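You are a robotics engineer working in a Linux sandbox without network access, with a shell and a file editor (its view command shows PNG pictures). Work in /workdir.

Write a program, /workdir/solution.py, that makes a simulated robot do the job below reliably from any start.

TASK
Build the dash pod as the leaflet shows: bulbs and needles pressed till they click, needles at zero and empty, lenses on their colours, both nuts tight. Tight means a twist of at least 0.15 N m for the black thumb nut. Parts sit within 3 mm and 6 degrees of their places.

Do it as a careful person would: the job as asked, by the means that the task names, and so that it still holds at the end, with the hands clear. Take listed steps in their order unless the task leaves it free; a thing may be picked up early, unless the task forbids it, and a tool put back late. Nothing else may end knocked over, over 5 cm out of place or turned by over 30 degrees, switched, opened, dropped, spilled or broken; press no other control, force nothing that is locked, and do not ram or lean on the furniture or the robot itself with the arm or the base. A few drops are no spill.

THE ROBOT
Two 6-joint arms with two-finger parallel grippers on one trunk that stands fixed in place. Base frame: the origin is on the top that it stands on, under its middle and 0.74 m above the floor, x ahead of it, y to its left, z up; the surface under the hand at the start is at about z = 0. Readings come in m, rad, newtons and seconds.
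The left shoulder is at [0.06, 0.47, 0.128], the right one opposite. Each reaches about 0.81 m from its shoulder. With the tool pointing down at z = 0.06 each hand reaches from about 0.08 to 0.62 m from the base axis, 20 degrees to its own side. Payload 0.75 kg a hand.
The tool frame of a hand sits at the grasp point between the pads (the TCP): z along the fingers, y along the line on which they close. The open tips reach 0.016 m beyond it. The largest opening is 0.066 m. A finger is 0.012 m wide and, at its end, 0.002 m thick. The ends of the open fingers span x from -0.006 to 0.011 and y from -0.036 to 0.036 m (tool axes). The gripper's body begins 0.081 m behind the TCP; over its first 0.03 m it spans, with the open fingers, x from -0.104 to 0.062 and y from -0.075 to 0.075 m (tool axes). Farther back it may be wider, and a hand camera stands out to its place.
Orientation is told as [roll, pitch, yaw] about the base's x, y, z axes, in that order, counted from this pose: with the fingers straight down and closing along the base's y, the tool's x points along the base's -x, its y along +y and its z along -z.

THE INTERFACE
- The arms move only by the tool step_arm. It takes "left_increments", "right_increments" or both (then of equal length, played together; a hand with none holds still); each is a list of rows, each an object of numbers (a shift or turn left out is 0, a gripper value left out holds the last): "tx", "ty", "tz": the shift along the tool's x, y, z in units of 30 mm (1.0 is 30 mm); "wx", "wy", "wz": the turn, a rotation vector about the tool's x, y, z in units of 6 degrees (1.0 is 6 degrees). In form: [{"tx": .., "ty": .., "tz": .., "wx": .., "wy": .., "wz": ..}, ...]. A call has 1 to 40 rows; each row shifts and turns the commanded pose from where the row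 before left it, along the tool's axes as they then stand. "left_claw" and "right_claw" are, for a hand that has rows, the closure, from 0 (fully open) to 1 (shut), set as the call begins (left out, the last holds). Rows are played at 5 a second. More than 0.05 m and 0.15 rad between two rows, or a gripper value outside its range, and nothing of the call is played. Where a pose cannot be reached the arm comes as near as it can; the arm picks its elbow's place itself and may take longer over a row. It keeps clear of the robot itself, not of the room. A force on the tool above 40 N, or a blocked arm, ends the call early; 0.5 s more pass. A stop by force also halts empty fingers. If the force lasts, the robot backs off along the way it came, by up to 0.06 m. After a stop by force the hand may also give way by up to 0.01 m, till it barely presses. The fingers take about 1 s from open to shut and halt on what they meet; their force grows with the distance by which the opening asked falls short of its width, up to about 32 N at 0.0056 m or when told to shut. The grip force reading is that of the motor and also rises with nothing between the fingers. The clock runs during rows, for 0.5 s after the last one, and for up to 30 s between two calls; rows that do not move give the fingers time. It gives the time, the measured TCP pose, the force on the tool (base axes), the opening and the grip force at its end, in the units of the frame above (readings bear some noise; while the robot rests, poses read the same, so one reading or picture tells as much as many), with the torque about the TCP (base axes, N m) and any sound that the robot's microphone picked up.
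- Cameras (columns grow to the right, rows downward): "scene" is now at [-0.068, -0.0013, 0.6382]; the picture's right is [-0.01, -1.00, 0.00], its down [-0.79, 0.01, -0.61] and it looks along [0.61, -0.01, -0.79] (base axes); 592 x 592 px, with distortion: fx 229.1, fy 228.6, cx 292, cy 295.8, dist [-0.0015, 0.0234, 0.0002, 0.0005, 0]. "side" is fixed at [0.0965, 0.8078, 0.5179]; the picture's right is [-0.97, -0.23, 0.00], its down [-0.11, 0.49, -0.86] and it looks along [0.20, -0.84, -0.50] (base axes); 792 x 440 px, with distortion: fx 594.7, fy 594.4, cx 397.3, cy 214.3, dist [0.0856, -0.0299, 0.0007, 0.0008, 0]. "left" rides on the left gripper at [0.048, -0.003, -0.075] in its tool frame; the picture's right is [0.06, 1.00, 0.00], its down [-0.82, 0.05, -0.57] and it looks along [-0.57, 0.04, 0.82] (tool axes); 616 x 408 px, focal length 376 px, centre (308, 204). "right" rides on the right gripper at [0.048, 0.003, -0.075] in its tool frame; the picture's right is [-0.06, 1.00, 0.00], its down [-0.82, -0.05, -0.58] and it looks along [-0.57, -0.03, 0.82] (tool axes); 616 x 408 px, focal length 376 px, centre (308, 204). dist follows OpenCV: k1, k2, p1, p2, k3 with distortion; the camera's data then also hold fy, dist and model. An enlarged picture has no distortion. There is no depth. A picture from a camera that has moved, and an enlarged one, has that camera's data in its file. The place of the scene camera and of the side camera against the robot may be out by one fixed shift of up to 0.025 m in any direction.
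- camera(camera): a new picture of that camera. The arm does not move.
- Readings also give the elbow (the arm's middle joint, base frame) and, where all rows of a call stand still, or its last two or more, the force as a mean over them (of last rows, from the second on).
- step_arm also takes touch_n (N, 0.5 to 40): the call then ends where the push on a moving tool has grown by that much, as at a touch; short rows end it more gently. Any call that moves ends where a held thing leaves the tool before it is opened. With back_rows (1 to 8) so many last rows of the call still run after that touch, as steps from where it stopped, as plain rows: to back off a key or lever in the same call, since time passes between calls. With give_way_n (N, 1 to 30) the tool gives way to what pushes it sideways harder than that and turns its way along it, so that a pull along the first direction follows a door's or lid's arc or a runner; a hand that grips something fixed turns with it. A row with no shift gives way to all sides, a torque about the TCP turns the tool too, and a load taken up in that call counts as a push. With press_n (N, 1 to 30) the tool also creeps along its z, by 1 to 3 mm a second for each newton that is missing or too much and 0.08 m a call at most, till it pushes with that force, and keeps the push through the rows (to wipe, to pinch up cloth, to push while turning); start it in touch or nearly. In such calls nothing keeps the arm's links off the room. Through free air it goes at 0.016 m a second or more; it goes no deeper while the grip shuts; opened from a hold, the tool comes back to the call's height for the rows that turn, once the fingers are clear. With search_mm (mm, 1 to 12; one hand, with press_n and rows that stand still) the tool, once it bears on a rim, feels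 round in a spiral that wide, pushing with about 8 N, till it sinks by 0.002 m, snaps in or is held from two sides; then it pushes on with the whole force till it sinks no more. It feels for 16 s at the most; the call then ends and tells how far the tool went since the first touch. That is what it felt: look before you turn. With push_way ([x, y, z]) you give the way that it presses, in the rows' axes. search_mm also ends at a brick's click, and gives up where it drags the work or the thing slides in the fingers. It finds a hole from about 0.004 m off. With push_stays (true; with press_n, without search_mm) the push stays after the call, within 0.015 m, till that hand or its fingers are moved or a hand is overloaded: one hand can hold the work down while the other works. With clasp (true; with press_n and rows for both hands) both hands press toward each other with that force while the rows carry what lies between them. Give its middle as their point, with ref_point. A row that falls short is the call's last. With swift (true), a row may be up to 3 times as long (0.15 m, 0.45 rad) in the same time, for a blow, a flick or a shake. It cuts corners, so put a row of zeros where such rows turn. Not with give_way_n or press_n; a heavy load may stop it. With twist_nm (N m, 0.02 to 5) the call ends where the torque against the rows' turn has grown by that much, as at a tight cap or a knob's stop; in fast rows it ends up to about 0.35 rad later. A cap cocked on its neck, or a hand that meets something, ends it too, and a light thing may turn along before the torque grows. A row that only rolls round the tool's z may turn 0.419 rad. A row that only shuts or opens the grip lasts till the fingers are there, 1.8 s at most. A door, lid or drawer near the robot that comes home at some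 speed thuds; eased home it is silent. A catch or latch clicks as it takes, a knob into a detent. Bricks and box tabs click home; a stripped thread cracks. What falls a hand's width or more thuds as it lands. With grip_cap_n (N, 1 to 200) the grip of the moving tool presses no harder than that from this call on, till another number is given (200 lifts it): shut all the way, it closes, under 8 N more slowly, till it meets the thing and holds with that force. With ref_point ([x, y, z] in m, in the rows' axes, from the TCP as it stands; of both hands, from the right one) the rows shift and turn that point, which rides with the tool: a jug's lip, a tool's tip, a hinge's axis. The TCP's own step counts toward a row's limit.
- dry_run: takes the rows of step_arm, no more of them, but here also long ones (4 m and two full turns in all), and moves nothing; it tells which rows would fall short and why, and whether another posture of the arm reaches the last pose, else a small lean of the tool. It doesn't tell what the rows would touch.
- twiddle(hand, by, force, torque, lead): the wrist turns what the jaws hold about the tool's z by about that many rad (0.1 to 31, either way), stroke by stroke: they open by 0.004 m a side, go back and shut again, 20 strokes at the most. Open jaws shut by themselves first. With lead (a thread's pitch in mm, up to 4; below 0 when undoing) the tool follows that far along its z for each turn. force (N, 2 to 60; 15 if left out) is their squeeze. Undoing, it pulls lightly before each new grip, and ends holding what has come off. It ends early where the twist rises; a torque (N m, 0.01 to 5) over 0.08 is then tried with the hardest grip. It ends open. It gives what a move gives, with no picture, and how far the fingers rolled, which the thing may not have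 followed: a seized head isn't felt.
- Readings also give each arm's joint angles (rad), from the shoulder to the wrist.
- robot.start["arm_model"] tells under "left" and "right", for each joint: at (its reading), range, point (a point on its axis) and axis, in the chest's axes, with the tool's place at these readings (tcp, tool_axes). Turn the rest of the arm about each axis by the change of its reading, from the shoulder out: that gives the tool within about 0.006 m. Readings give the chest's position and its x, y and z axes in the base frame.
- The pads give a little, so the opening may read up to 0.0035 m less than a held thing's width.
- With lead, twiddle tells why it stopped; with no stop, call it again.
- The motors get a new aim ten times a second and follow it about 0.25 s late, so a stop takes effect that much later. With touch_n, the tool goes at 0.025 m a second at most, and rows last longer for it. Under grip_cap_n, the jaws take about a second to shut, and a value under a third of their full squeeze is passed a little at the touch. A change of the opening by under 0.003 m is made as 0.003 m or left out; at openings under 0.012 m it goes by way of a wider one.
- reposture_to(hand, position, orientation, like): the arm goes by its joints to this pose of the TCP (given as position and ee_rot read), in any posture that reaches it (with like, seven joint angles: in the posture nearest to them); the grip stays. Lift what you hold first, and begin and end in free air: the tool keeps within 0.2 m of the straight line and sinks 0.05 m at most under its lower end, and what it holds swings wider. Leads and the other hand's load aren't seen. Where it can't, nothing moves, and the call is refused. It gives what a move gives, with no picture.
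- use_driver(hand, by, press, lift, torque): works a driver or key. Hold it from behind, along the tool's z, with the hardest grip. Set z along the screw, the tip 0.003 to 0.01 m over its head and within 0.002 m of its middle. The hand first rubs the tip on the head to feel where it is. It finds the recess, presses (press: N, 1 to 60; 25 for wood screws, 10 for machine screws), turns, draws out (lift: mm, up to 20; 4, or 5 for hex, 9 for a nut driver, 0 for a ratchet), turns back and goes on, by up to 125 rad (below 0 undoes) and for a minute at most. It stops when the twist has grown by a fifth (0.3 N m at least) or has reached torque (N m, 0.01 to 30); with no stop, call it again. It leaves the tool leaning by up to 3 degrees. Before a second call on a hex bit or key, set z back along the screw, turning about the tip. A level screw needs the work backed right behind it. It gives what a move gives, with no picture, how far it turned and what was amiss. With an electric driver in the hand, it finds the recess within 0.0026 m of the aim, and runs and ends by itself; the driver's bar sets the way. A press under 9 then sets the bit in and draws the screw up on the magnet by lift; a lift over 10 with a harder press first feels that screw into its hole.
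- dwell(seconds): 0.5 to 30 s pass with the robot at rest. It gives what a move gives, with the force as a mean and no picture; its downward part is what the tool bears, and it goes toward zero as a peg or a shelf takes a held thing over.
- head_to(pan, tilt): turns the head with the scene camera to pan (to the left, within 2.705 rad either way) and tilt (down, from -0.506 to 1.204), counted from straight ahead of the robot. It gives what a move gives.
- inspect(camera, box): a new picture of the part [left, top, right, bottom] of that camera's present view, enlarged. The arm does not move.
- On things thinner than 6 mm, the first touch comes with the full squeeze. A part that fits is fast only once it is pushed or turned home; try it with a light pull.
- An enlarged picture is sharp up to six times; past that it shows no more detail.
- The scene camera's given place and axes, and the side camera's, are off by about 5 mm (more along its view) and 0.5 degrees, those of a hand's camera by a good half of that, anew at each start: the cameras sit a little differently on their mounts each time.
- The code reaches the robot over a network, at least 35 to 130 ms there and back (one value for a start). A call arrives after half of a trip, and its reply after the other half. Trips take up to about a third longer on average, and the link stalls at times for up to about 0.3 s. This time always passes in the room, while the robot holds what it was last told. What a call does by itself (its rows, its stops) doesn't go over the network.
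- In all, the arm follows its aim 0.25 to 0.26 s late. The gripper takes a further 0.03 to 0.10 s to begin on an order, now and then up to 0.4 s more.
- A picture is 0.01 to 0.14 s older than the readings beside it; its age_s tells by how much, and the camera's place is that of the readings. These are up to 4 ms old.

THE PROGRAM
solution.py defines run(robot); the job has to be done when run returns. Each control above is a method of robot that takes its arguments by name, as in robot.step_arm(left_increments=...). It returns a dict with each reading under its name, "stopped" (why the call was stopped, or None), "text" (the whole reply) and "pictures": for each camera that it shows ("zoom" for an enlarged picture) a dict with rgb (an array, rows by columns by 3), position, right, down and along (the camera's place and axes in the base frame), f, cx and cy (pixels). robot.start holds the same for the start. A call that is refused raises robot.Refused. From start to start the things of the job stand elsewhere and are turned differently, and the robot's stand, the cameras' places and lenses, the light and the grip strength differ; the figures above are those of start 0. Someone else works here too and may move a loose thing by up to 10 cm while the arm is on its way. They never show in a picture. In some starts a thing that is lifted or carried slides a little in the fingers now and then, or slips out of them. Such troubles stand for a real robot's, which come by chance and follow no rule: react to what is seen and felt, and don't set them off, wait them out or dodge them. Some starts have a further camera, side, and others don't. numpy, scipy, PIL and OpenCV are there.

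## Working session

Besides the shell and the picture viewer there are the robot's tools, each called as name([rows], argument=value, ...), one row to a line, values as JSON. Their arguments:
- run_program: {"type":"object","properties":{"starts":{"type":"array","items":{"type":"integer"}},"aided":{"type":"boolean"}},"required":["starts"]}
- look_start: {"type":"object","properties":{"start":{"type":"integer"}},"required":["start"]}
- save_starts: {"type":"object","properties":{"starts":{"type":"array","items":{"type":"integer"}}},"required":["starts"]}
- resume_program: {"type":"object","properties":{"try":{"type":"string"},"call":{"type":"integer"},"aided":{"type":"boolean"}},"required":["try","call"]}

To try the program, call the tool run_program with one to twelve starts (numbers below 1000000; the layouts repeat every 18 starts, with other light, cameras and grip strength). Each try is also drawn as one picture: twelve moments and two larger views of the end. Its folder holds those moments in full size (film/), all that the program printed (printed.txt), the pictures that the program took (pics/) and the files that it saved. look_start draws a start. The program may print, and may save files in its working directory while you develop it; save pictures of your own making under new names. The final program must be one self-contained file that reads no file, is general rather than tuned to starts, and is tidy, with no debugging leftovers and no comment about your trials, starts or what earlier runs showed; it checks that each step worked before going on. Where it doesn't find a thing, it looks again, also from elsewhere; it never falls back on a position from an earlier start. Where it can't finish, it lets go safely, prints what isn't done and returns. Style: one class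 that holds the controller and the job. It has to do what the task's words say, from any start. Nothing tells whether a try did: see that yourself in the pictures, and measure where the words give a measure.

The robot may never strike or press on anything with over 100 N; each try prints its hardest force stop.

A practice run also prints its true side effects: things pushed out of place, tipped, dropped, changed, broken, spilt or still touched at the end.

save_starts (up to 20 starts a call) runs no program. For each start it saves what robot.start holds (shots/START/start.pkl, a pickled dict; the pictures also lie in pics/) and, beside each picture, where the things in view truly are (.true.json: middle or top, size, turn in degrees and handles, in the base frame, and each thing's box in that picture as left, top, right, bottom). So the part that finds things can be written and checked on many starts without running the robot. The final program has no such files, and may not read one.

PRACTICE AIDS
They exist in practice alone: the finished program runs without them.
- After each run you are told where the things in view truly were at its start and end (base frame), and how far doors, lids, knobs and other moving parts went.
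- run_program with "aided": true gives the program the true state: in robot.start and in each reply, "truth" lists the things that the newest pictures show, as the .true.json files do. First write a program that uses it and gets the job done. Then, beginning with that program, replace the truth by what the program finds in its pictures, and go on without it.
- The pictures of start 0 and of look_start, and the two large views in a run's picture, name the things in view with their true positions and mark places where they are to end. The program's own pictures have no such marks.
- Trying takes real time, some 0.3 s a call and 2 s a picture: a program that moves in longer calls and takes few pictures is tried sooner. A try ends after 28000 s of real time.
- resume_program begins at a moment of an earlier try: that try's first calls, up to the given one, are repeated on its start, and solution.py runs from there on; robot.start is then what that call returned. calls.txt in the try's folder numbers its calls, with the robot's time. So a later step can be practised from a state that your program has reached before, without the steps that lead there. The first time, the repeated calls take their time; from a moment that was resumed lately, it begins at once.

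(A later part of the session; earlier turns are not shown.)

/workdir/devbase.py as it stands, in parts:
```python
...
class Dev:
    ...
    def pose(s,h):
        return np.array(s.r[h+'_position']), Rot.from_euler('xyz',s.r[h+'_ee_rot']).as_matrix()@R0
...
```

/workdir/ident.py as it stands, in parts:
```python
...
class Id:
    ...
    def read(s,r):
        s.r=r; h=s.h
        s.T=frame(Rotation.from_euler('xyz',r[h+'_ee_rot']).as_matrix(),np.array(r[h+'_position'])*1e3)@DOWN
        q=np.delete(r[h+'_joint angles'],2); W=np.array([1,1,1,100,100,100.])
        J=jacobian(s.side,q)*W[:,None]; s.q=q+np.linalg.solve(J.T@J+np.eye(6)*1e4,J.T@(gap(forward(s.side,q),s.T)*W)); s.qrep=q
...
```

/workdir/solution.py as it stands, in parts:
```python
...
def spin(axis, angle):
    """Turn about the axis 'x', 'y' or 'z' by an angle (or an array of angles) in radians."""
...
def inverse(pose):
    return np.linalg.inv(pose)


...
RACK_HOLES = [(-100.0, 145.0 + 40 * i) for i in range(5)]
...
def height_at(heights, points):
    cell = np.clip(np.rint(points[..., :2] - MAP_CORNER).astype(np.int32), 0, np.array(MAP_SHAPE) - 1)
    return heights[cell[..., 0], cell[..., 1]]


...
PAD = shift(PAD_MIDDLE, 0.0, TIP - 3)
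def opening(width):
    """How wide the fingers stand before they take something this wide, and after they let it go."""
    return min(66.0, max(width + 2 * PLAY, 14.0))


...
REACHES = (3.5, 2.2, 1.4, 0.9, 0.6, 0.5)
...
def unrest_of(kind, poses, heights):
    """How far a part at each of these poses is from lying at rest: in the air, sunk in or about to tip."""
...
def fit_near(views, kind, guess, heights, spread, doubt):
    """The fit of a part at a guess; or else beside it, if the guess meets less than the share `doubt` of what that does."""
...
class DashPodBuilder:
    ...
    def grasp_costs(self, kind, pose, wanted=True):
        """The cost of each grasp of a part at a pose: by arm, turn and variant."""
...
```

```bash
cd /workdir && awk 'length>130{print NR": "$0}' solution.py; cat mkfinal.py; tail -25 solution.py; head -30 solution.py
```

```text
405:     score = ((here >= before) & (here > after)) * np.minimum(here, 12 + reach ** 2 / 8) * np.exp(-0.5 * (steps / (0.8 * reach)) ** 2)
588:     fingers = np.vstack([finger for width in (opening(kind.width), kind.width + 1) for finger in on_fingers(FINGER_END[::2], width)])
927:     over, gaps, under = (skin[..., 2] - height_at(each, skin) for each in (cv2.erode(heights, None), heights, cv2.dilate(heights, None)))
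1023:             fits += [fit_part(views, kind, start, heights, loose, REACHES[2:]) for start in (pose, turn_to_fit(views, kind, fits[0].pose))]
1041:         return sorted(fits, key=lambda fit: 0.06 * unrest_of(kind, fit.pose[None], heights)[0] - 1.6 * fit.edges - fit.gain / gain)
1046:     guesses = [shift(x, y, RACK_FLOOR) for x, y in RACK_HOLES if kind.name == 'bulb' and np.hypot(x - point[0], y - point[1]) < 20]
1058:             guesses = [nudge(fit.pose @ middle, dice.normal(0, [0.04 * kind.size] * 3 + [1.5 * kind.sway] * 3)) for fit in best[:6] * 5]
1148:     x, y, turn = (axis.ravel() for axis in np.meshgrid(np.arange(140, 230, 3), np.arange(-150, 151, 3), np.arange(-0.1, 0.11, 0.025)))
1319:         bulges = [(0, reach / 2 - lift, -reach, 0, reach / 2, 0) for reach in (0, 0.2, 0.4) for lift in (0, 0.06, 0.12, 0.2, 0.32, 0.5)]
1567:         return sorted((part for part in self.parts if part.pose is None and id(part) not in held), key=lambda part: -part.kind.size)
1693:         costs = self.grasp_costs(part.kind, pose, wanted) + onward + self.dice.uniform(0, self.unrest, part.kind.grasp_costs.shape)
1709:         costs += 20 * (height_at(self.grown[8], drawn) > low[2] + 2).mean(1) + 20 * (height_at(self.heights, drawn) < low[2] - 3).mean(1)
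1794:                 other = fit_near(views, kind, tool @ PAD @ spin('y', swing) @ inverse(tool @ PAD) @ guess, self.heights, spread, 1.0)
import glob,re
s=''
for f in sorted(glob.glob('/workdir/src/*.py')):
    t=open(f).read().strip('\n')
    s+=('' if not s else '\n\n' if t.startswith('    ') else '\n\n\n')+t
s=s.replace("    def note(self, *a): pass\n\n","")
s='\n'.join(l for l in s.split('\n') if not l.strip().startswith('self.note('))
s+='\n\n\ndef run(robot):\n    DashPodBuilder(robot).build()\n'
open('/workdir/solution.py','w').write(s)
            self.survey()
            self.remember_pod()
        for arm in self.arms:
            if arm.white is None:
                self.calibrate(arm)

    def leave(self):
        """Puts down what is still held and takes both hands away."""
        for arm in self.arms:
            self.withdraw(arm)
        self.empty_hands()
        for arm in self.arms:
            self.park(arm)

    def build(self):
        for _ in range(2 * len(self.parts)):
            if self.next_part().done or not self.persist(lambda: self.mount(self.next_part()), 12):
                break
        self.persist(self.leave, 3)
        missing = [part.kind.name for part in self.parts if not (part.done and self.seated(part))]
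        print('Not done: ' + ', '.join(missing) if missing else 'The dash pod is built.')


def run(robot):
    DashPodBuilder(robot).build()
"""Builds the dash pod: five bulbs, four lenses, two gauges, two needles, the cover and two nuts.

Lengths are in mm. Poses are 4 x 4 matrices in the bench frame, whose origin lies on the table
under the middle of the board. Both arms and all cameras are tied to that frame by fitting the
edges of the board and the pod to their pictures.
"""
from contextlib import suppress
from types import SimpleNamespace as Record

import cv2
import numpy as np
from scipy.spatial import ConvexHull
from scipy.spatial.transform import Rotation

cv2.setNumThreads(1)


# ---------------------------------------------------------------- geometry

def shift(x=0.0, y=0.0, z=0.0):
    x, y, z = np.broadcast_arrays(x, y, z)
    pose = np.tile(np.eye(4), x.shape + (1, 1))
    pose[..., :3, 3] = np.stack([x, y, z], -1)
    return pose


def spin(axis, angle):
    """Turn about the axis 'x', 'y' or 'z' by an angle (or an array of angles) in radians."""
    i, j = {'x': (1, 2), 'y': (2, 0), 'z': (0, 1)}[axis]
    pose = np.tile(np.eye(4), np.shape(angle) + (1, 1))
```

```bash
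cd /workdir && cat > t.py <<'EOF'
import glob
def rep(a,b):
    hits=[f for f in glob.glob('/workdir/src/*.py') if a in open(f).read()]
    assert len(hits)==1,(a,hits)
    s=open(hits[0]).read(); assert s.count(a)==1; open(hits[0],'w').write(s.replace(a,b))
rep("""    score = ((here >= before) & (here > after)) * np.minimum(here, 12 + reach ** 2 / 8) * np.exp(-0.5 * (steps / (0.8 * reach)) ** 2)
""","""    crests = (here >= before) & (here > after)
    score = crests * np.minimum(here, 12 + reach ** 2 / 8) * np.exp(-0.5 * (steps / (0.8 * reach)) ** 2)
""")
rep("""(opening(kind.width), kind.width + 1) for finger in on_fingers""","""(opening(kind.width), kind.width + 1)
                         for finger in on_fingers""")
rep("""(skin[..., 2] - height_at(each, skin) for each in""","""(skin[..., 2] - height_at(each, skin)
                         for each in""")
rep("""loose, REACHES[2:]) for start in""","""loose, REACHES[2:])
                     for start in""")
rep("""        return sorted(fits, key=lambda fit: 0.06 * unrest_of(kind, fit.pose[None], heights)[0] - 1.6 * fit.edges - fit.gain / gain)
""","""        return sorted(fits, key=lambda fit: (0.06 * unrest_of(kind, fit.pose[None], heights)[0]
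                                             - 1.6 * fit.edges - fit.gain / gain))
""")
rep("""for x, y in RACK_HOLES if kind.name""","""for x, y in RACK_HOLES
               if kind.name""")
rep("""[1.5 * kind.sway] * 3)) for fit in best[:6] * 5]""","""[1.5 * kind.sway] * 3))
                       for fit in best[:6] * 5]""")
rep("""np.arange(-150, 151, 3), np.arange(-0.1, 0.11, 0.025)))""","""np.arange(-150, 151, 3),
                                                       np.arange(-0.1, 0.11, 0.025)))""")
rep("""reach / 2, 0) for reach in (0, 0.2, 0.4)""","""reach / 2, 0)
                  for reach in (0, 0.2, 0.4)""")
rep("""and id(part) not in held), key=""","""and id(part) not in held),
                      key=""")
rep("""        costs = self.grasp_costs(part.kind, pose, wanted) + onward + self.dice.uniform(0, self.unrest, part.kind.grasp_costs.shape)
""","""        costs = (self.grasp_costs(part.kind, pose, wanted) + onward
                 + self.dice.uniform(0, self.unrest, part.kind.grasp_costs.shape))
""")
rep("""> low[2] + 2).mean(1) + 20 * (height_at""","""> low[2] + 2).mean(1)
        costs += 20 * (height_at""")
rep("""                other = fit_near(views, kind, tool @ PAD @ spin('y', swing) @ inverse(tool @ PAD) @ guess, self.heights, spread, 1.0)
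""","""                swung = tool @ PAD @ spin('y', swing) @ inverse(tool @ PAD) @ guess
                other = fit_near(views, kind, swung, self.heights, spread, 1.0)
""")
EOF
cp solution.py tmp/before_wrap.py; python t.py && python mkfinal.py && python lint.py; diff tmp/before_wrap.py solution.py; grep -n "crests\|swung" solution.py; python -c "import solution"; cp solution.py tmp/final_055.py
```

```text
unused name __init__
405c405,406
<     score = ((here >= before) & (here > after)) * np.minimum(here, 12 + reach ** 2 / 8) * np.exp(-0.5 * (steps / (0.8 * reach)) ** 2)
---
>     crests = (here >= before) & (here > after)
>     score = crests * np.minimum(here, 12 + reach ** 2 / 8) * np.exp(-0.5 * (steps / (0.8 * reach)) ** 2)
588c589,590
<     fingers = np.vstack([finger for width in (opening(kind.width), kind.width + 1) for finger in on_fingers(FINGER_END[::2], width)])
---
>     fingers = np.vstack([finger for width in (opening(kind.width), kind.width + 1)
>                          for finger in on_fingers(FINGER_END[::2], width)])
927c929,930
<     over, gaps, under = (skin[..., 2] - height_at(each, skin) for each in (cv2.erode(heights, None), heights, cv2.dilate(heights, None)))
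---
>     over, gaps, under = (skin[..., 2] - height_at(each, skin)
>                          for each in (cv2.erode(heights, None), heights, cv2.dilate(heights, None)))
1023c1026,1027
<             fits += [fit_part(views, kind, start, heights, loose, REACHES[2:]) for start in (pose, turn_to_fit(views, kind, fits[0].pose))]
---
>             fits += [fit_part(views, kind, start, heights, loose, REACHES[2:])
>                      for start in (pose, turn_to_fit(views, kind, fits[0].pose))]
1041c1045,1046
<         return sorted(fits, key=lambda fit: 0.06 * unrest_of(kind, fit.pose[None], heights)[0] - 1.6 * fit.edges - fit.gain / gain)
---
>         return sorted(fits, key=lambda fit: (0.06 * unrest_of(kind, fit.pose[None], heights)[0]
>                                              - 1.6 * fit.edges - fit.gain / gain))
1046c1051,1052
<     guesses = [shift(x, y, RACK_FLOOR) for x, y in RACK_HOLES if kind.name == 'bulb' and np.hypot(x - point[0], y - point[1]) < 20]
---
>     guesses = [shift(x, y, RACK_FLOOR) for x, y in RACK_HOLES
>                if kind.name == 'bulb' and np.hypot(x - point[0], y - point[1]) < 20]
1058c1064,1065
<             guesses = [nudge(fit.pose @ middle, dice.normal(0, [0.04 * kind.size] * 3 + [1.5 * kind.sway] * 3)) for fit in best[:6] * 5]
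---
>             guesses = [nudge(fit.pose @ middle, dice.normal(0, [0.04 * kind.size] * 3 + [1.5 * kind.sway] * 3))
>                        for fit in best[:6] * 5]
1148c1155,1156
<     x, y, turn = (axis.ravel() for axis in np.meshgrid(np.arange(140, 230, 3), np.arange(-150, 151, 3), np.arange(-0.1, 0.11, 0.025)))
---
>     x, y, turn = (axis.ravel() for axis in np.meshgrid(np.arange(140, 230, 3), np.arange(-150, 151, 3),
>                                                        np.arange(-0.1, 0.11, 0.025)))
1319c1327,1328
<         bulges = [(0, reach / 2 - lift, -reach, 0, reach / 2, 0) for reach in (0, 0.2, 0.4) for lift in (0, 0.06, 0.12, 0.2, 0.32, 0.5)]
---
>         bulges = [(0, reach / 2 - lift, -reach, 0, reach / 2, 0)
>                   for reach in (0, 0.2, 0.4) for lift in (0, 0.06, 0.12, 0.2, 0.32, 0.5)]
1567c1576,1577
<         return sorted((part for part in self.parts if part.pose is None and id(part) not in held), key=lambda part: -part.kind.size)
---
>         return sorted((part for part in self.parts if part.pose is None and id(part) not in held),
>                       key=lambda part: -part.kind.size)
1693c1703,1704
<         costs = self.grasp_costs(part.kind, pose, wanted) + onward + self.dice.uniform(0, self.unrest, part.kind.grasp_costs.shape)
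---
>         costs = (self.grasp_costs(part.kind, pose, wanted) + onward
>                  + self.dice.uniform(0, self.unrest, part.kind.grasp_costs.shape))
1709c1720,1721
<         costs += 20 * (height_at(self.grown[8], drawn) > low[2] + 2).mean(1) + 20 * (height_at(self.heights, drawn) < low[2] - 3).mean(1)
---
>         costs += 20 * (height_at(self.grown[8], drawn) > low[2] + 2).mean(1)
>         costs += 20 * (height_at(self.heights, drawn) < low[2] - 3).mean(1)
1794c1806,1807
<                 other = fit_near(views, kind, tool @ PAD @ spin('y', swing) @ inverse(tool @ PAD) @ guess, self.heights, spread, 1.0)
---
>                 swung = tool @ PAD @ spin('y', swing) @ inverse(tool @ PAD) @ guess
>                 other = fit_near(views, kind, swung, self.heights, spread, 1.0)
405:    crests = (here >= before) & (here > after)
406:    score = crests * np.minimum(here, 12 + reach ** 2 / 8) * np.exp(-0.5 * (steps / (0.8 * reach)) ** 2)
1806:                swung = tool @ PAD @ spin('y', swing) @ inverse(tool @ PAD) @ guess
1807:                other = fit_near(views, kind, swung, self.heights, spread, 1.0)
```

```bash
cd /workdir && sed -n 30,640p solution.py | cut -c1-135 | head -c 29500
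```

```text
    pose = np.tile(np.eye(4), np.shape(angle) + (1, 1))
    pose[..., i, i] = pose[..., j, j] = np.cos(angle)
    pose[..., j, i] = np.sin(angle)
    pose[..., i, j] = -np.sin(angle)
    return pose


def frame(rotation, position):
    pose = np.eye(4)
    pose[:3, :3], pose[:3, 3] = rotation, position
    return pose


def inverse(pose):
    return np.linalg.inv(pose)


def carry(pose, points):
    """Points (n x 3) given in the frame of a pose, or of many poses, in the outer frame."""
    return points @ np.swapaxes(pose[..., :3, :3], -1, -2) + pose[..., None, :3, 3]


def nudge(pose, step):
    """Shifts a pose by step[:3] and turns it about its own origin by step[3:], in outer axes."""
    return frame(Rotation.from_rotvec(step[3:]).as_matrix() @ pose[:3, :3], pose[:3, 3] + step[:3])


def gap(start, end):
    """The step that nudges one pose into another."""
    turn = end[..., :3, :3] @ np.swapaxes(start[..., :3, :3], -1, -2)
    return np.concatenate([end[..., :3, 3] - start[..., :3, 3], Rotation.from_matrix(turn).as_rotvec()], -1)


def flat(pose):
    """A pose without its height and tilt."""
    return shift(*pose[:2, 3]) @ spin('z', np.arctan2(pose[1, 0], pose[0, 0]))


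def unit(vector):
    return vector / (np.linalg.norm(vector, axis=-1, keepdims=True) + 1e-12)


def altered(record, **changes):
    return Record(**dict(vars(record), **changes))


def wrap(angle):
    return (angle + np.pi) % (2 * np.pi) - np.pi


# ---------------------------------------------------------------- the arms

DOWN = np.diag([-1.0, 1.0, -1.0, 1.0])
UPPER_ARM, ELBOW_BEND = np.hypot(59.55, 300.0), np.arctan2(59.55, 300.0)
FOREARM, HAND = 300.0, 199.7
JOINT_LOW = np.array([-3.05, -1.81, 0.45, -3.0, 0.25, -3.0])
JOINT_HIGH = np.array([3.05, 1.22, 3.05, 3.0, 2.15, 3.0])
PARK = np.array([-0.55, -0.7, 2.25, 0.0, 1.45, 0.0])


def told_pose(position, angles):
    """A tool pose from its position (m) and its roll, pitch and yaw."""
    return frame(Rotation.from_euler('xyz', angles).as_matrix(), np.array(position) * 1000) @ DOWN


def row_of(step):
    """A step of the tool (mm, rad, in its own axes) as the robot takes it."""
    return dict(zip(('tx', 'ty', 'tz', 'wx', 'wy', 'wz'), np.r_[step[:3] / 30, step[3:] / np.radians(6)].tolist()))


def links(side, q):
    """Frames of the six joints and the tool in the base frame; side is 1 (left) or -1 (right)."""
    q = np.moveaxis(q, -1, 0)
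    waist = shift(60.0, 470.0 * side, 128.0) @ spin('z', -side * q[0])
    shoulder = waist @ spin('y', q[1])
    elbow = shoulder @ shift(59.55, 0.0, 300.0) @ spin('y', q[2])
    forearm = elbow @ shift(z=FOREARM) @ spin('z', -side * q[3])
    wrist = forearm @ spin('y', q[4])
    roll = wrist @ spin('z', -side * q[5])
    return waist, shoulder, elbow, forearm, wrist, roll, roll @ shift(z=HAND)


def forward(side, q):
    return links(side, q)[-1]


def backward(side, tool):
    """Joint angles for tool poses; NaN where out of reach."""
    x, y, z = np.moveaxis(tool[..., :3, 3] - HAND * tool[..., :3, 2] - (60.0, 470.0 * side, 128.0), -1, 0)
    heading, reach = np.arctan2(y, x), np.hypot(x, y)
    cosine = (reach ** 2 + z ** 2 - UPPER_ARM ** 2 - FOREARM ** 2) / (2 * UPPER_ARM * FOREARM)
    elbow = np.arccos(np.where(np.abs(cosine) < 1, cosine, np.nan))
    lift = np.arctan2(reach, z) - np.arctan2(FOREARM * np.sin(elbow), UPPER_ARM + FOREARM * cosine)
    rest = np.swapaxes(spin('z', heading) @ spin('y', lift + elbow), -1, -2) @ tool
    return np.stack([-side * heading, lift - ELBOW_BEND, elbow + ELBOW_BEND,
                     -side * np.arctan2(rest[..., 1, 2], rest[..., 0, 2]),
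                     np.arccos(np.clip(rest[..., 2, 2], -1, 1)),
                     -side * np.arctan2(rest[..., 2, 1], -rest[..., 2, 0])], -1)


def jacobian(side, q):
    """Tool step (mm, rad) for each radian of each joint."""
    *joints, tool = links(side, q)
    axes = [joint[..., :3, 1] if i in (1, 2, 4) else -side * joint[..., :3, 2] for i, joint in enumerate(joints)]
    return np.stack([np.concatenate([np.cross(axis, tool[..., :3, 3] - joint[..., :3, 3]), axis], -1)
                     for axis, joint in zip(axes, joints)], -1)


def gravity_torques(side, q):
    """Torque (N m) that the arm's weight puts on each joint."""
    *joints, tool = links(side, q)
    elbow, wrist = joints[2][..., :3, 3], joints[4][..., :3, 3]
    weights = [(8.0, elbow), (4.4, wrist), (7.4, tool[..., :3, 3] - 90 * tool[..., :3, 2])]
    torques = []
    for i, joint in enumerate(joints):
        axis = joint[..., :3, 1] if i in (1, 2, 4) else -side * joint[..., :3, 2]
        lever = sum(weight * (place - joint[..., :3, 3]) for weight, place in weights[min(max(i - 1, 0), 2):])
        torques.append((axis[..., 1] * lever[..., 0] - axis[..., 0] * lever[..., 1]) / 1000)
    return np.stack(torques, -1)


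# The errors of an arm: where the bench lies (6), joint offsets (6), sag of the joints (6), the
# pose of the hand on the wrist (6), and what is left over in the present posture (6).
ERROR_SPREAD = np.r_[25, 25, 2, 0.002, 0.002, 0.03, [0.04] * 6, 0, 0.002, 0.004, 0.005, 0.005, 0,
                     [1.0] * 3, [0.005] * 3, [0.2] * 3, [0.0008] * 3]


def true_pose(arm, q, errors=None):
    """Where the tool really is, in the bench frame, when the joints read q."""
    errors = arm.errors if errors is None else errors
    bent = q + errors[6:12] + errors[12:18] * gravity_torques(arm.side, q)
    return nudge(np.eye(4), errors[:6]) @ arm.base @ forward(arm.side, bent) @ hand_error(errors)


def hand_error(errors):
    return nudge(np.eye(4), errors[18:24] + errors[24:])


def joints_for(arm, tool):
    """What the joints have to read for the tool to be at these poses of the bench frame."""
    base = nudge(np.eye(4), arm.errors[:6]) @ arm.base
    q = backward(arm.side, inverse(base) @ tool @ inverse(hand_error(arm.errors))) - arm.errors[6:12]
    return q - arm.errors[12:18] * gravity_torques(arm.side, q)


def slack(q):
    """How far postures keep clear of the joints' ends and of the straight wrist; NaN if out of reach."""
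    return np.minimum(q - JOINT_LOW, JOINT_HIGH - q).min(-1)


# A joint stays behind its aim by a sag and by friction (rad), both of which grow with its load (per N m).
SAG, LOAD_SAG = np.array([[0, 1.4, -1.4, 0, 0.85, 0], [0, 2.57, 2.56, 11.5, 2.7, 0]]) / 1000
FRICTION, LOAD_FRICTION = np.array([[1.85, 3.1, 3.95, 1.7, 2.7, 3.0], [0, 1.51, 0.93, 3.0, 1.9, 0]]) / 1000
STIFFNESS = np.array([55.0, 250.0, 220.0, 55.0, 70.0, 30.0])


def aim_for(side, q, way):
    """The aim that brings the joints to a posture when each of them moves that way (1, 0 or -1)."""
    load = gravity_torques(side, q)
    return q - SAG - LOAD_SAG * load + way * (FRICTION + LOAD_FRICTION * np.abs(load))


def kalman(mean, spread, terms, surprise, noise):
    gain = np.linalg.solve(terms @ spread @ terms.T + noise, terms @ spread).T
    spread = spread - gain @ terms @ spread
    return mean + gain @ surprise, (spread + spread.T) / 2


# ---------------------------------------------------------------- the bench

BOARD_TOP, RACK_FLOOR, POD_FLOOR, SOCKET_TOP, WALL_TOP, STUD_TOP = 12.0, 12.8, 26.0, 34.0, 38.0, 74.0
SOCKETS = [(-27.0, 51.0), (-27.0, 17.0), (-27.0, -17.0), (-27.0, -51.0), (6.0, -17.0)]
LENS_COLOURS = ['green', 'blue', 'red', 'orange']
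STUDS = [(26.0, 96.0), (26.0, -96.0)]
RINGS = [(32.0, -50.0, 20.2, -np.pi / 2), (26.0, 26.0, 30.2, np.pi / 2)]
RACK_HOLES = [(-100.0, 145.0 + 40 * i) for i in range(5)]
LEAFLET_HALF, LEAFLET_SLOPE = 213.0, 1.9
EAR_TOP, THREAD, PITCH, TIGHT, STROKE = 65.3, 7.5, 1.25, 0.15, 5.6
MAP_CORNER, MAP_SHAPE = np.array([-400.0, -650.0]), (800, 1300)


def ring(x, y, radius, count=24, start=0.0, end=2 * np.pi):
    angle = np.linspace(start, end, count + 1)
    return np.c_[x + radius * np.cos(angle), y + radius * np.sin(angle)]


def box(x0, x1, y0, y1):
    return np.array([(x0, y0), (x1, y0), (x1, y1), (x0, y1), (x0, y0)], float)


def prism(outline, low, high):
    return np.vstack([np.c_[outline, np.full(len(outline), z)] for z in (low, high)])


def pod_outline(inset=0.0):
    """The rounded trapezium of the pod's wall."""
    corners = [(-25.7, -57.8, -180, -100.7), (47.8, -71.7, -100.7, 0), (47.8, 71.7, 0, 100.7), (-25.7, 57.8, 100.7, 180)]
    line = np.vstack([ring(x, y, 18.3 - inset, 6, *np.radians([start, end])) for x, y, start, end in corners])
    return np.vstack([line, line[:1]])


def edge_points(line, z, contrast, spacing):
    """Rows of middle, run and contrast (1: lighter on the left, -1: darker, 0: either) for the bits of a line."""
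    line = np.c_[line, np.full(len(line), z)] if line.shape[1] == 2 else line
    rows = []
    for a, b in zip(line, line[1:]):
        count = max(1, int(np.linalg.norm(b - a) / spacing))
        rows += [np.r_[a + (b - a) * (i + 0.5) / count, (b - a) / count, contrast] for i in range(count)]
    return np.array(rows)


def circle_points(x, y, z, radius, contrast, count, start=0.0, end=2 * np.pi):
    angle = start + (end - start) * (np.arange(count) + 0.5) / count
    cos, sin, one, bit = radius * np.cos(angle), radius * np.sin(angle), np.ones(count), (end - start) / count
    return np.c_[x + cos, y + sin, z * one, -sin * bit, cos * bit, 0 * one, contrast * one]


WORK_AREA = box(-270, 250, -510, 510)
LOOKOUTS = [(60, 30), (110, 200), (60, 380), (-120, 300), (-160, 100),
            (60, -30), (110, -200), (60, -380), (-120, -300), (-160, -100)]


def bench_edges():
    edges = [edge_points(box(-139.3, 139.3, -349.3, 349.3), BOARD_TOP, 1, 10),
             edge_points(box(-58.6, 77.7, -112.5, 112.5), 19.8, 0, 7),
             edge_points(box(-112.45, -87.5, 132.5, 317.4), 19.8, 1, 8),
             edge_points(box(-131.1, -112.9, -60.25, 60.25), 12.2, 1, 6),
             edge_points(pod_outline(), WALL_TOP, 1, 5), edge_points(pod_outline(3.5), WALL_TOP, -1, 5)]
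    for x, y in SOCKETS:
        edges += [circle_points(x, y, 33.25, 7.5, 0, 16), circle_points(x, y, 32.75, 4.37, -1, 12)]
    edges += [circle_points(x, y, 26.25, 12.37, 0, 24) for x, y in SOCKETS[:4]]
    for x, y, radius, notch in RINGS:
        edges += [circle_points(x, y, 33.0, radius + wall, contrast, int(1.4 * radius), notch + 0.25, notch + 6.03)
                  for wall, contrast in ((0.0, -1), (3.33, 1))]
    edges += [circle_points(x, y, 38.1, 9.56, 1, 16) for x, y in STUDS]
    edges += [circle_points(x, y, 20.3, 4.2, 1, 10) for x in (-47.95, 68.1) for y in (-103.0, 103.0)]
    edges += [circle_points(x, y, 19.8, 4.4, -1, 10) for x, y in RACK_HOLES]
    return np.vstack(edges)


def paint(heights, outline, top):
    """Sets a height map (one cell to the mm) to a height within an outline."""
    cv2.fillPoly(heights, [np.round((outline - MAP_CORNER)[:, ::-1] * 16).astype(np.int32)], float(top), shift=4)


def height_at(heights, points):
    cell = np.clip(np.rint(points[..., :2] - MAP_CORNER).astype(np.int32), 0, np.array(MAP_SHAPE) - 1)
    return heights[cell[..., 0], cell[..., 1]]


def bench_heights():
    heights = np.zeros(MAP_SHAPE, np.float32)
    shapes = [(box(-139, 139, -349, 349), BOARD_TOP), (box(-112, -88, 133, 317), 19.8), (box(-70, 88, -30, 30), 19.8),
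              (box(-16, 35, -123, 123), 19.8), (box(-58, 77, -112, 112), 19.8),
              (pod_outline(0.4), WALL_TOP), (pod_outline(3.6), POD_FLOOR)]
    for x, y, radius, _ in RINGS:
        shapes += [(ring(x, y, radius + 2.9, 48), 33.0), (ring(x, y, radius, 48), POD_FLOOR)]
    for x, y in SOCKETS:
        shapes += [(ring(x, y, 7.0), 33.25), (ring(x, y, 4.6), POD_FLOOR)]
    shapes += [(ring(x, y, 4.6), RACK_FLOOR) for x, y in RACK_HOLES]
    for x, y in STUDS:
        shapes += [(ring(x, y, 9.0), WALL_TOP), (ring(x, y, 4.0), STUD_TOP)]
    for outline, top in shapes:
        paint(heights, outline, top)
    return heights


def foot_edges(side):
    """Where a foot of the robot stands out against the table for its head, in the base frame."""
    line = np.array([(102, 44, 8), (102, -44, 8), (41, -105, 4), (-42, -105, 0), (-89, -58, 0)]) + (60, 470, 0)
    return edge_points(line * (1.0, side, 1.0), None, side, 4)


def fixtures(base):
    """The corners of the robot's feet, shoulders and mast."""
    shapes = [(ring(0, 0, 56), 48), (ring(-10, 0, 40), 150)]
    for y in (470, -470):
        shapes += [(ring(60, y, 117, 8, np.pi / 8, 17 * np.pi / 8), 11), (ring(60, y, 72), 170)]
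    return [carry(base, prism(outline, 0, top)) for outline, top in shapes]


def surroundings(base, leaflet):
    """The height map of the bench with the leaflet behind it and the robot's mast and feet."""
    heights = BENCH_HEIGHTS.copy()
    for x in range(-4, 170, 4):
        outline = np.c_[box(x, 220, -LEAFLET_HALF - 4, LEAFLET_HALF + 4), np.zeros(5)]
        paint(heights, carry(leaflet, outline)[:, :2], min(LEAFLET_SLOPE * (x + 8), 300))
    for corners in fixtures(base):
        paint(heights, cv2.convexHull(np.float32(corners[:, :2]))[:, 0], corners[:, 2].max())
    return heights


BENCH_EDGES, BENCH_HEIGHTS = bench_edges(), bench_heights()


# ---------------------------------------------------------------- pictures

# Corners of a finger in the tool frame, y counted from its pad outward.
FINGER = np.array([(8.4, -0.1, 15.9), (-1.7, -0.1, 15.9), (8.4, 1.55, 15.9), (-1.7, 1.55, 15.9),
                   (16.2, 4.0, -25), (-16.1, 4.0, -25), (16.2, 20.5, -25), (-16.1, 20.5, -25),
                   (28.0, 6.0, -45), (-25.0, 6.0, -45), (28.0, 26.0, -45), (-25.0, 26.0, -45),
                   (28.0, 6.0, -62), (-28.0, 6.0, -62), (28.0, 26.0, -62), (-28.0, 26.0, -62)])


def on_fingers(points, width):
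    """Points given from a pad outward, on each of the two fingers."""
    return [(points + (0, width / 2, 0)) * (1, way, 1) for way in (1, -1)]


def finger_edges(width):
    """The edges by which the dark fingers stand out in the picture of their own hand's camera."""
    near, far, outer = FINGER[:3]
    lines = np.array([(outer + 0.55 * (FINGER[6] - outer), outer + 0.03 * (FINGER[6] - outer)),
                      (near + 0.1 * (far - near), near + 0.9 * (far - near)),
                      (far + 0.03 * (FINGER[5] - far), far + 0.7 * (FINGER[5] - far))])
    return np.vstack([edge_points(line, None, contrast, 0.7)
                      for finger, contrast in zip(on_fingers(lines, width), (-1, 1)) for line in finger])


def given_pose(picture):
    axes = np.array([picture['right'], picture['down'], picture['along']]).T
    return frame(Rotation.from_matrix(axes).as_matrix(), np.array(picture['position']) * 1000)


def make_view(picture, pose, white=None):
    image = cv2.GaussianBlur(np.asarray(picture['rgb'], np.float32), (0, 0), 0.7)
    return Record(image=image, pose=pose, f=picture['f'], centre=np.array([picture['cx'], picture['cy']]) - 0.5,
                  covered=np.zeros(image.shape[:2], np.uint8), white=white)


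def project(view, points):
    local = (points - view.pose[:3, 3]) @ view.pose[:3, :3]
    return view.centre + view.f * local[..., :2] / np.maximum(local[..., 2:], 1.0)


def cover_up(view, points, margin):
    """Marks the part of a view that is hidden by the solid with these corners."""
    hull = cv2.convexHull(np.clip(project(view, points), -9000, 9000).astype(np.int32))
    cv2.fillConvexPoly(view.covered, hull, 1)
    cv2.polylines(view.covered, [hull], True, 1, max(1, int(2 * margin)))


def sample(image, pixels):
    flat = pixels.reshape(-1, 2).astype(np.float32)
    padded = np.vstack([flat, np.zeros((-len(flat) % 256, 2), np.float32)]).reshape(-1, 256, 2)
    values = cv2.remap(image, padded, None, cv2.INTER_LINEAR, borderMode=cv2.BORDER_REPLICATE)
    return values.reshape(-1, *image.shape[2:])[:len(flat)].reshape(pixels.shape[:-1] + image.shape[2:])


def in_picture(view, points):
    pixels, size = project(view, points), np.array(view.covered.shape[::-1])
    cell = np.clip(pixels, 0, size - 1).astype(np.int32)
    return np.all((pixels > 4) & (pixels < size - 5), -1) & (view.covered[cell[..., 1], cell[..., 0]] == 0)


def unhidden(view, points, heights):
    """Whether nothing on the height map stands between points and the camera."""
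    rise = np.r_[np.arange(1.5, 20, 0.8), np.arange(20, 76, 2.0)]
    ray = view.pose[:3, 3] - points
    share = np.minimum(rise / np.maximum(ray[:, 2:], 1.0), 1.0)
    track = points[:, None] + ray[:, None] * share[..., None]
    return np.all(height_at(heights, track) < track[..., 2], 1)


def find_edges(view, edges, reach):
    """For points of a model: the nearby edge in the picture, its normal, and how clear it is."""
    pixels = project(view, edges[:, :3])
    along = unit(project(view, edges[:, :3] + 0.1 * edges[:, 3:6]) - pixels)
    normal = np.c_[along[:, 1], -along[:, 0]]
    steps = np.arange(-reach - 1.5, reach + 1.6, 0.5)
    track = pixels[:, None] + normal[:, None] * steps[:, None]
    profile = sum(sample(view.image, track + k * along[:, None]) for k in (-1, 0, 1)) / 3
    slope = profile[:, 2:] - profile[:, :-2]
    strength = np.sqrt((slope ** 2).mean(2)) * (edges[:, 6:] * slope.sum(2) >= 0)
    before, here, after, steps = strength[:, :-2], strength[:, 1:-1], strength[:, 2:], steps[2:-2]
    crests = (here >= before) & (here > after)
    score = crests * np.minimum(here, 12 + reach ** 2 / 8) * np.exp(-0.5 * (steps / (0.8 * reach)) ** 2)
    best = np.arange(len(edges)), score.argmax(1)
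    peak = np.clip(0.5 * (before[best] - after[best]) / (before[best] - 2 * here[best] + after[best] - 1e-6), -1, 1)
    found = pixels + normal * (steps[best[1]] + 0.5 * peak)[:, None]
    return found, normal, np.clip((here[best] - 2.5) / 8, 0, 1) * (score[best] > 0)


def pixel_terms(view, points, normal, pivot):
    """How far points go along their normals in the picture when they are nudged about a pivot."""
    local = (points - view.pose[:3, 3]) @ view.pose[:3, :3]
    slope = np.c_[normal, -(normal * local[:, :2]).sum(1) / local[:, 2]] * view.f / local[:, 2:] @ view.pose[:3, :3].T
    return np.c_[slope, np.cross(points - pivot, slope)]


def fit_camera(view, edges, heights, spread, reaches):
    """Moves a view's camera till known edges lie on the picture's.

    Returns the share of the edges that were met and the information that they give on its pose.
    """
    guess, prior = view.pose, np.linalg.inv(spread)
    for reach in reaches:
        shown = edges[in_picture(view, edges[:, :3])]
        shown = shown if heights is None else shown[unhidden(view, shown[:, :3], heights)]
        if len(shown) < 20:
            view.pose = guess
            return 0.0, None
        found, normal, clear = find_edges(view, shown, reach)
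        for _ in range(3):
            miss = ((found - project(view, shown[:, :3])) * normal).sum(1)
            weight = clear / (1 + (miss / (0.25 * reach)) ** 2) ** 2
            terms = -pixel_terms(view, shown[:, :3], normal, view.pose[:3, 3])
            information = terms.T @ (terms * weight[:, None])
            pull = terms.T @ (weight * miss) + prior @ gap(view.pose, guess)
            view.pose = nudge(view.pose, np.linalg.solve(information + prior, pull))
    return float((clear * (np.abs(miss) < 0.4 * reach)).mean()), information


def search_bench(view, reach, turn):
    """The shift and turn of the bench, from where a view expects it, that fits the picture best."""
    cell, span = 2.0, int(reach / 2.0)
    edges = BENCH_EDGES[(BENCH_EDGES[:, 6] != 0) & (np.abs(BENCH_EDGES[:, 1]) < 140)]
    x, y = np.meshgrid(*[np.arange(-span - 110, span + 111) * cell] * 2, indexing='ij')
    plane = np.stack([x, y, np.full(x.shape, WALL_TOP)], -1)
    blurred = cv2.GaussianBlur(view.image.mean(2), (0, 0), 0.4 * cell * view.f / np.linalg.norm(view.pose[:3, 3]))
    slopes = np.array(np.gradient(sample(blurred, project(view, plane))))
    slopes = (slopes / (np.linalg.norm(slopes, axis=0) + 5) * in_picture(view, plane)).astype(np.float32)
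    windows = np.lib.stride_tricks.sliding_window_view(slopes, (2 * span + 1,) * 2, axis=(1, 2))
    eye, best = view.pose[:3, 3], (-np.inf, None)
    for angle in np.arange(-turn, turn + 1e-6, 0.025):
        for scale in (0.94, 0.97, 1.0, 1.03, 1.06):
            points = carry(spin('z', angle), edges[:, :3])
            points = eye + (points - eye) * (eye[2] - WALL_TOP) / (eye[2] - points[:, 2:])
            cells = np.clip(np.rint(points[:, :2] * scale / cell).astype(int) + 110, 0, 220)
            normals = (carry(spin('z', angle + np.pi / 2), unit(edges[:, 3:6])) * edges[:, 6:]).astype(np.float32)
            score = sum(normal[0] * windows[0, i, j] + normal[1] * windows[1, i, j]
                        for normal, (i, j) in zip(normals, cells))
            if score.max() > best[0]:
                place = np.r_[(np.array(np.unravel_index(score.argmax(), score.shape)) - span) * cell, WALL_TOP]
                best = score.max(), shift(*eye + (place - eye) / scale) @ shift(z=-WALL_TOP) @ spin('z', angle)
    return best[1]


# ---------------------------------------------------------------- room for the hand

MARGINS = (1, 2, 3, 5, 8, 12)
WIDE_BERTH = 35.0


def box_skin(low, high, spacing):
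    """Points over the surface of a box."""
    axes = [np.linspace(a, b, int(np.ceil((b - a) / spacing)) + 1) for a, b in zip(low, high)]
    grid = np.stack(np.meshgrid(*axes), -1).reshape(-1, 3)
    return grid[np.any((grid == low) | (grid == high), 1)]


def finger_skin(levels, spacing):
    """Points round a finger at these distances along it."""
    corners, rings = FINGER.reshape(-1, 4, 3)[::-1], []
    for z in levels:
        x1, y0, x0, y1 = [np.interp(z, corners[:, 0, 2], corners[:, i, j]) for i, j in ((0, 0), (0, 1), (3, 0), (3, 1))]
        skin = box_skin((x0, y0, z), (x1, y1, z), spacing)
        rings.append(skin[np.any((skin[:, :2] == (x0, y0)) | (skin[:, :2] == (x1, y1)), 1)])
    return np.vstack(rings)


FINGER_END = finger_skin([15.9, 13, 10, 6, 2, -3, -8, -14, -20, -27], 5.0)
FINGER_ROOT = finger_skin([-36, -46, -62, -80], 18.0)
HAND_BODY = [box_skin((-34, -75, -112), (34, 75, -81), 20), box_skin((34, -14, -95), (62, 14, -70), 28),
             box_skin((-104, -26, -140), (-34, 26, -92), 20), box_skin((-34, -30, -235), (34, 30, -112), 34)]


def widen(heights):
    """The height map with everything on it grown sideways by each of the margins."""
    kernels = [np.ones((3, 3), np.uint8), cv2.getStructuringElement(cv2.MORPH_CROSS, (3, 3))]
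    grown = {}
    for margin in range(1, MARGINS[-1] + 1):
        heights = cv2.dilate(heights, kernels[margin % 2])
        if margin in MARGINS:
            grown[margin] = heights
    return grown


def headroom(heights, tools, points):
    """How high the lowest of these points of a tool stays over a height map."""
    points = carry(tools.astype(np.float32), points.astype(np.float32))
    return (points[..., 2] - height_at(heights, points)).min(-1)


def bulk(width):
    return np.vstack(HAND_BODY + on_fingers(FINGER_ROOT, width))


def room(grown, tools, width):
    """The margin (mm) that a hand keeps from all things at each of these poses; 0 where it has none."""
    margins = np.zeros(len(tools))
    fingers = np.vstack(on_fingers(FINGER_END, width))
    alive = np.flatnonzero(headroom(grown[1], tools, fingers) > 0.5)
    alive = alive[headroom(grown[8], tools[alive], bulk(width)) > 4]
    for margin in MARGINS[:-1]:
        alive = alive[headroom(grown[margin], tools[alive], fingers) > 0.5]
        margins[alive] = margin
    return margins


def berth(side, q, width):
    """About how far a hand stays outside the space that the robot keeps free round its shoulder, foot and mast."""
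    tools = forward(side, q).astype(np.float32)
    body = carry(tools, np.float32(bulk(width)))
    fingers = carry(tools, np.float32(np.vstack(on_fingers(FINGER_END[::3], width))))
    columns = [(body, 60, 470 * side, 88, 250), (fingers, 60, 470 * side, 110, 60), (body, -10, 0, 40, 400)]
    return np.min([np.maximum(np.hypot(points[..., 0] - x, points[..., 1] - y) - radius, points[..., 2] - top).min(-1)
                   for points, x, y, radius, top in columns], 0)


def aloft(grown, tools, width, load=np.zeros((0, 3))):
    """How high a hand and its load stay over everything near them."""
    points = np.vstack([bulk(width), *on_fingers(FINGER_END[::3], width), load])
    return headroom(grown[12], tools, points)


# ---------------------------------------------------------------- grasps

TIP, PAD_MIDDLE, PLAY, RAKE, BUMP = 15.9, 3.4, 3.0, 18.0, 25.0
TURNS = np.radians(np.arange(0, 360, 15))
FINE_TURNS = np.radians(np.arange(0, 360, 3))
LEANS = np.radians([0, 180] + [lean * way for lean in (10, 20, 30, 38, 45, 52, 70, 90, 110, 128, 142, 160) for way in (1, -1)])
LEAN_LIMITS = np.radians([-52, 39])
PROBES = np.array([(along, across, 0.0) for along, across in [(0, 0)] * 4 + [
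    (1.4, 0), (-1.4, 0), (0, 1.2), (0, -1.2), (2.8, 0), (-2.8, 0), (0, 0), (4.2, 0), (-4.2, 0)]])
PROBE_TURNS = np.radians([0, 0, 3, -3, 0, 0, 0, 0, 0, 0, 0, 0, 0])
PAD = shift(PAD_MIDDLE, 0.0, TIP - 3)


def opening(width):
    """How wide the fingers stand before they take something this wide, and after they let it go."""
    return min(66.0, max(width + 2 * PLAY, 14.0))


def by_ends(grasps):
    """Whether the fingers close along a part's axis."""
    return np.abs(grasps[..., 2, 1]) > 0.7


def grasp_table(kind):
    """Tool poses in a part's frame, by turn about its axis and by variant, and how poorly each holds it."""
    low, high = kind.band
    heights = np.linspace(low + 2.5, high - 2.5, 3 if high - low < 15 else 4)
    lean, height, depth = (values.ravel() for values in np.meshgrid(LEANS, heights, (1.5, 4.5), indexing='ij'))
    across = np.where((lean == 0) & (kind.name == 'nut'), 0.0, PAD_MIDDLE)
    variants = shift(z=height) @ spin('y', lean) @ DOWN @ shift(-across, 0.0, depth - TIP)
    line = carry(inverse(variants), np.linspace((0, 0, low), (0, 0, high), int(2 * (high - low))))
    back = TIP - line[..., 2]
    touch = 0.5 * ((back > 0) & (back < 12) & (np.abs(line[..., 0] - PAD_MIDDLE) < 5 + 0.2 * back)).sum(1)
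    costs = np.where(touch >= 4, 12 / np.maximum(touch, 1), np.inf) + 0.1 * (4.5 - depth)
    if kind.round:
        way, across, depth = (values.ravel() for values in np.meshgrid((1, -1), (-3, 0, 3), (2.5, 4.5)))
        ends = shift(z=kind.length / 2) @ spin('x', way * np.pi / 2) @ shift(across - PAD_MIDDLE, 0.0, depth - TIP)
        variants, costs = np.vstack([variants, ends]), np.r_[costs, 3 + 0.5 * np.abs(across) - 0.4 * depth]
    grasps = shift(*kind.pivot) @ spin('z', TURNS)[:, None] @ variants
    costs = np.tile(costs, (len(TURNS), 1))
    if kind.name == 'cover':
        costs[np.abs(np.cos(TURNS)) > 0.01] = np.inf
        costs[:, np.cos(lean) < 0] = np.inf
    fingers = np.vstack([finger for width in (opening(kind.width), kind.width + 1)
                         for finger in on_fingers(FINGER_END[::2], width)])
    for piece in kind.pieces:
        if piece.corners[:, 0].max() > kind.width / 2 + 1 and piece.corners[:, 2].max() < 31:
            for turn in range(len(TURNS)):
                alive = np.flatnonzero(np.isfinite(costs[turn]))
                gaps = outside(piece.planes, carry(grasps[turn, alive], fingers)).min(1, initial=9.0)
                costs[turn, alive] += np.where(gaps > 1.0, 1.5 / np.maximum(gaps, 1.0), np.inf)
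    return grasps, costs


def lean_of(grasps):
    """The angle, about the line on which the fingers close, between a tool and a part's axis."""
    return np.arctan2(grasps[..., 2, 0], -grasps[..., 2, 2]) * ~by_ends(grasps)


def level(kind, pose):
    """A round part's pose, turned about its own axis till its y axis lies level."""
    return pose @ spin('z', kind.round * np.arctan2(pose[2, 1], pose[2, 0]))


def turned_like(kind, pose, model):
    """A round part's pose, turned about its own axis to be as near as it can to another."""
    turn = pose[:3, :3].T @ model[:3, :3]
    return pose @ spin('z', kind.round * np.arctan2(turn[1, 0] - turn[0, 1], turn[0, 0] + turn[1, 1]))


def pinched(kind, grip):
    """How a part ends in the hand, once the fingers have squared and centred it."""
    ends = by_ends(inverse(grip))
    middle = shift(*kind.pivot, kind.length / 2 if ends else np.mean(kind.band))
    pose = grip @ middle
    line = pose[:3, 0 if kind.name == 'cover' else 2]
    turn = np.cross(line, unit(line * ((0, 1, 0) if ends or kind.name == 'cover' else (1, 0, 1))))
    return nudge(pose, np.r_[0, -pose[1, 3], 0, turn]) @ inverse(middle)


def over_top(kind, pose, grasp):
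    """How far a hand has to be drawn up from a grasp for its fingertips to be over the part."""
    skin = carry(pose, kind.skin)
    tips = carry(pose @ grasp, np.vstack(on_fingers(FINGER[:4], 0.0)))
    near = np.linalg.norm(skin[:, :2] - tips[:, :2].mean(0), axis=1) < kind.width / 2 + 8
    return max(skin[near, 2].max() + 2 - tips[:, 2].min(), 7.0)


def raised(tool, height):
    """A tool's pose drawn up by a height (or by many), along the faces of its fingers if they slant."""
    way = unit(np.array([0, 0, 1.0]) - (abs(tool[2, 1]) > 0.1) * tool[2, 1] * tool[:3, 1])
    return shift(*np.multiply.outer(way, height)) @ tool


# ---------------------------------------------------------------- the parts
```

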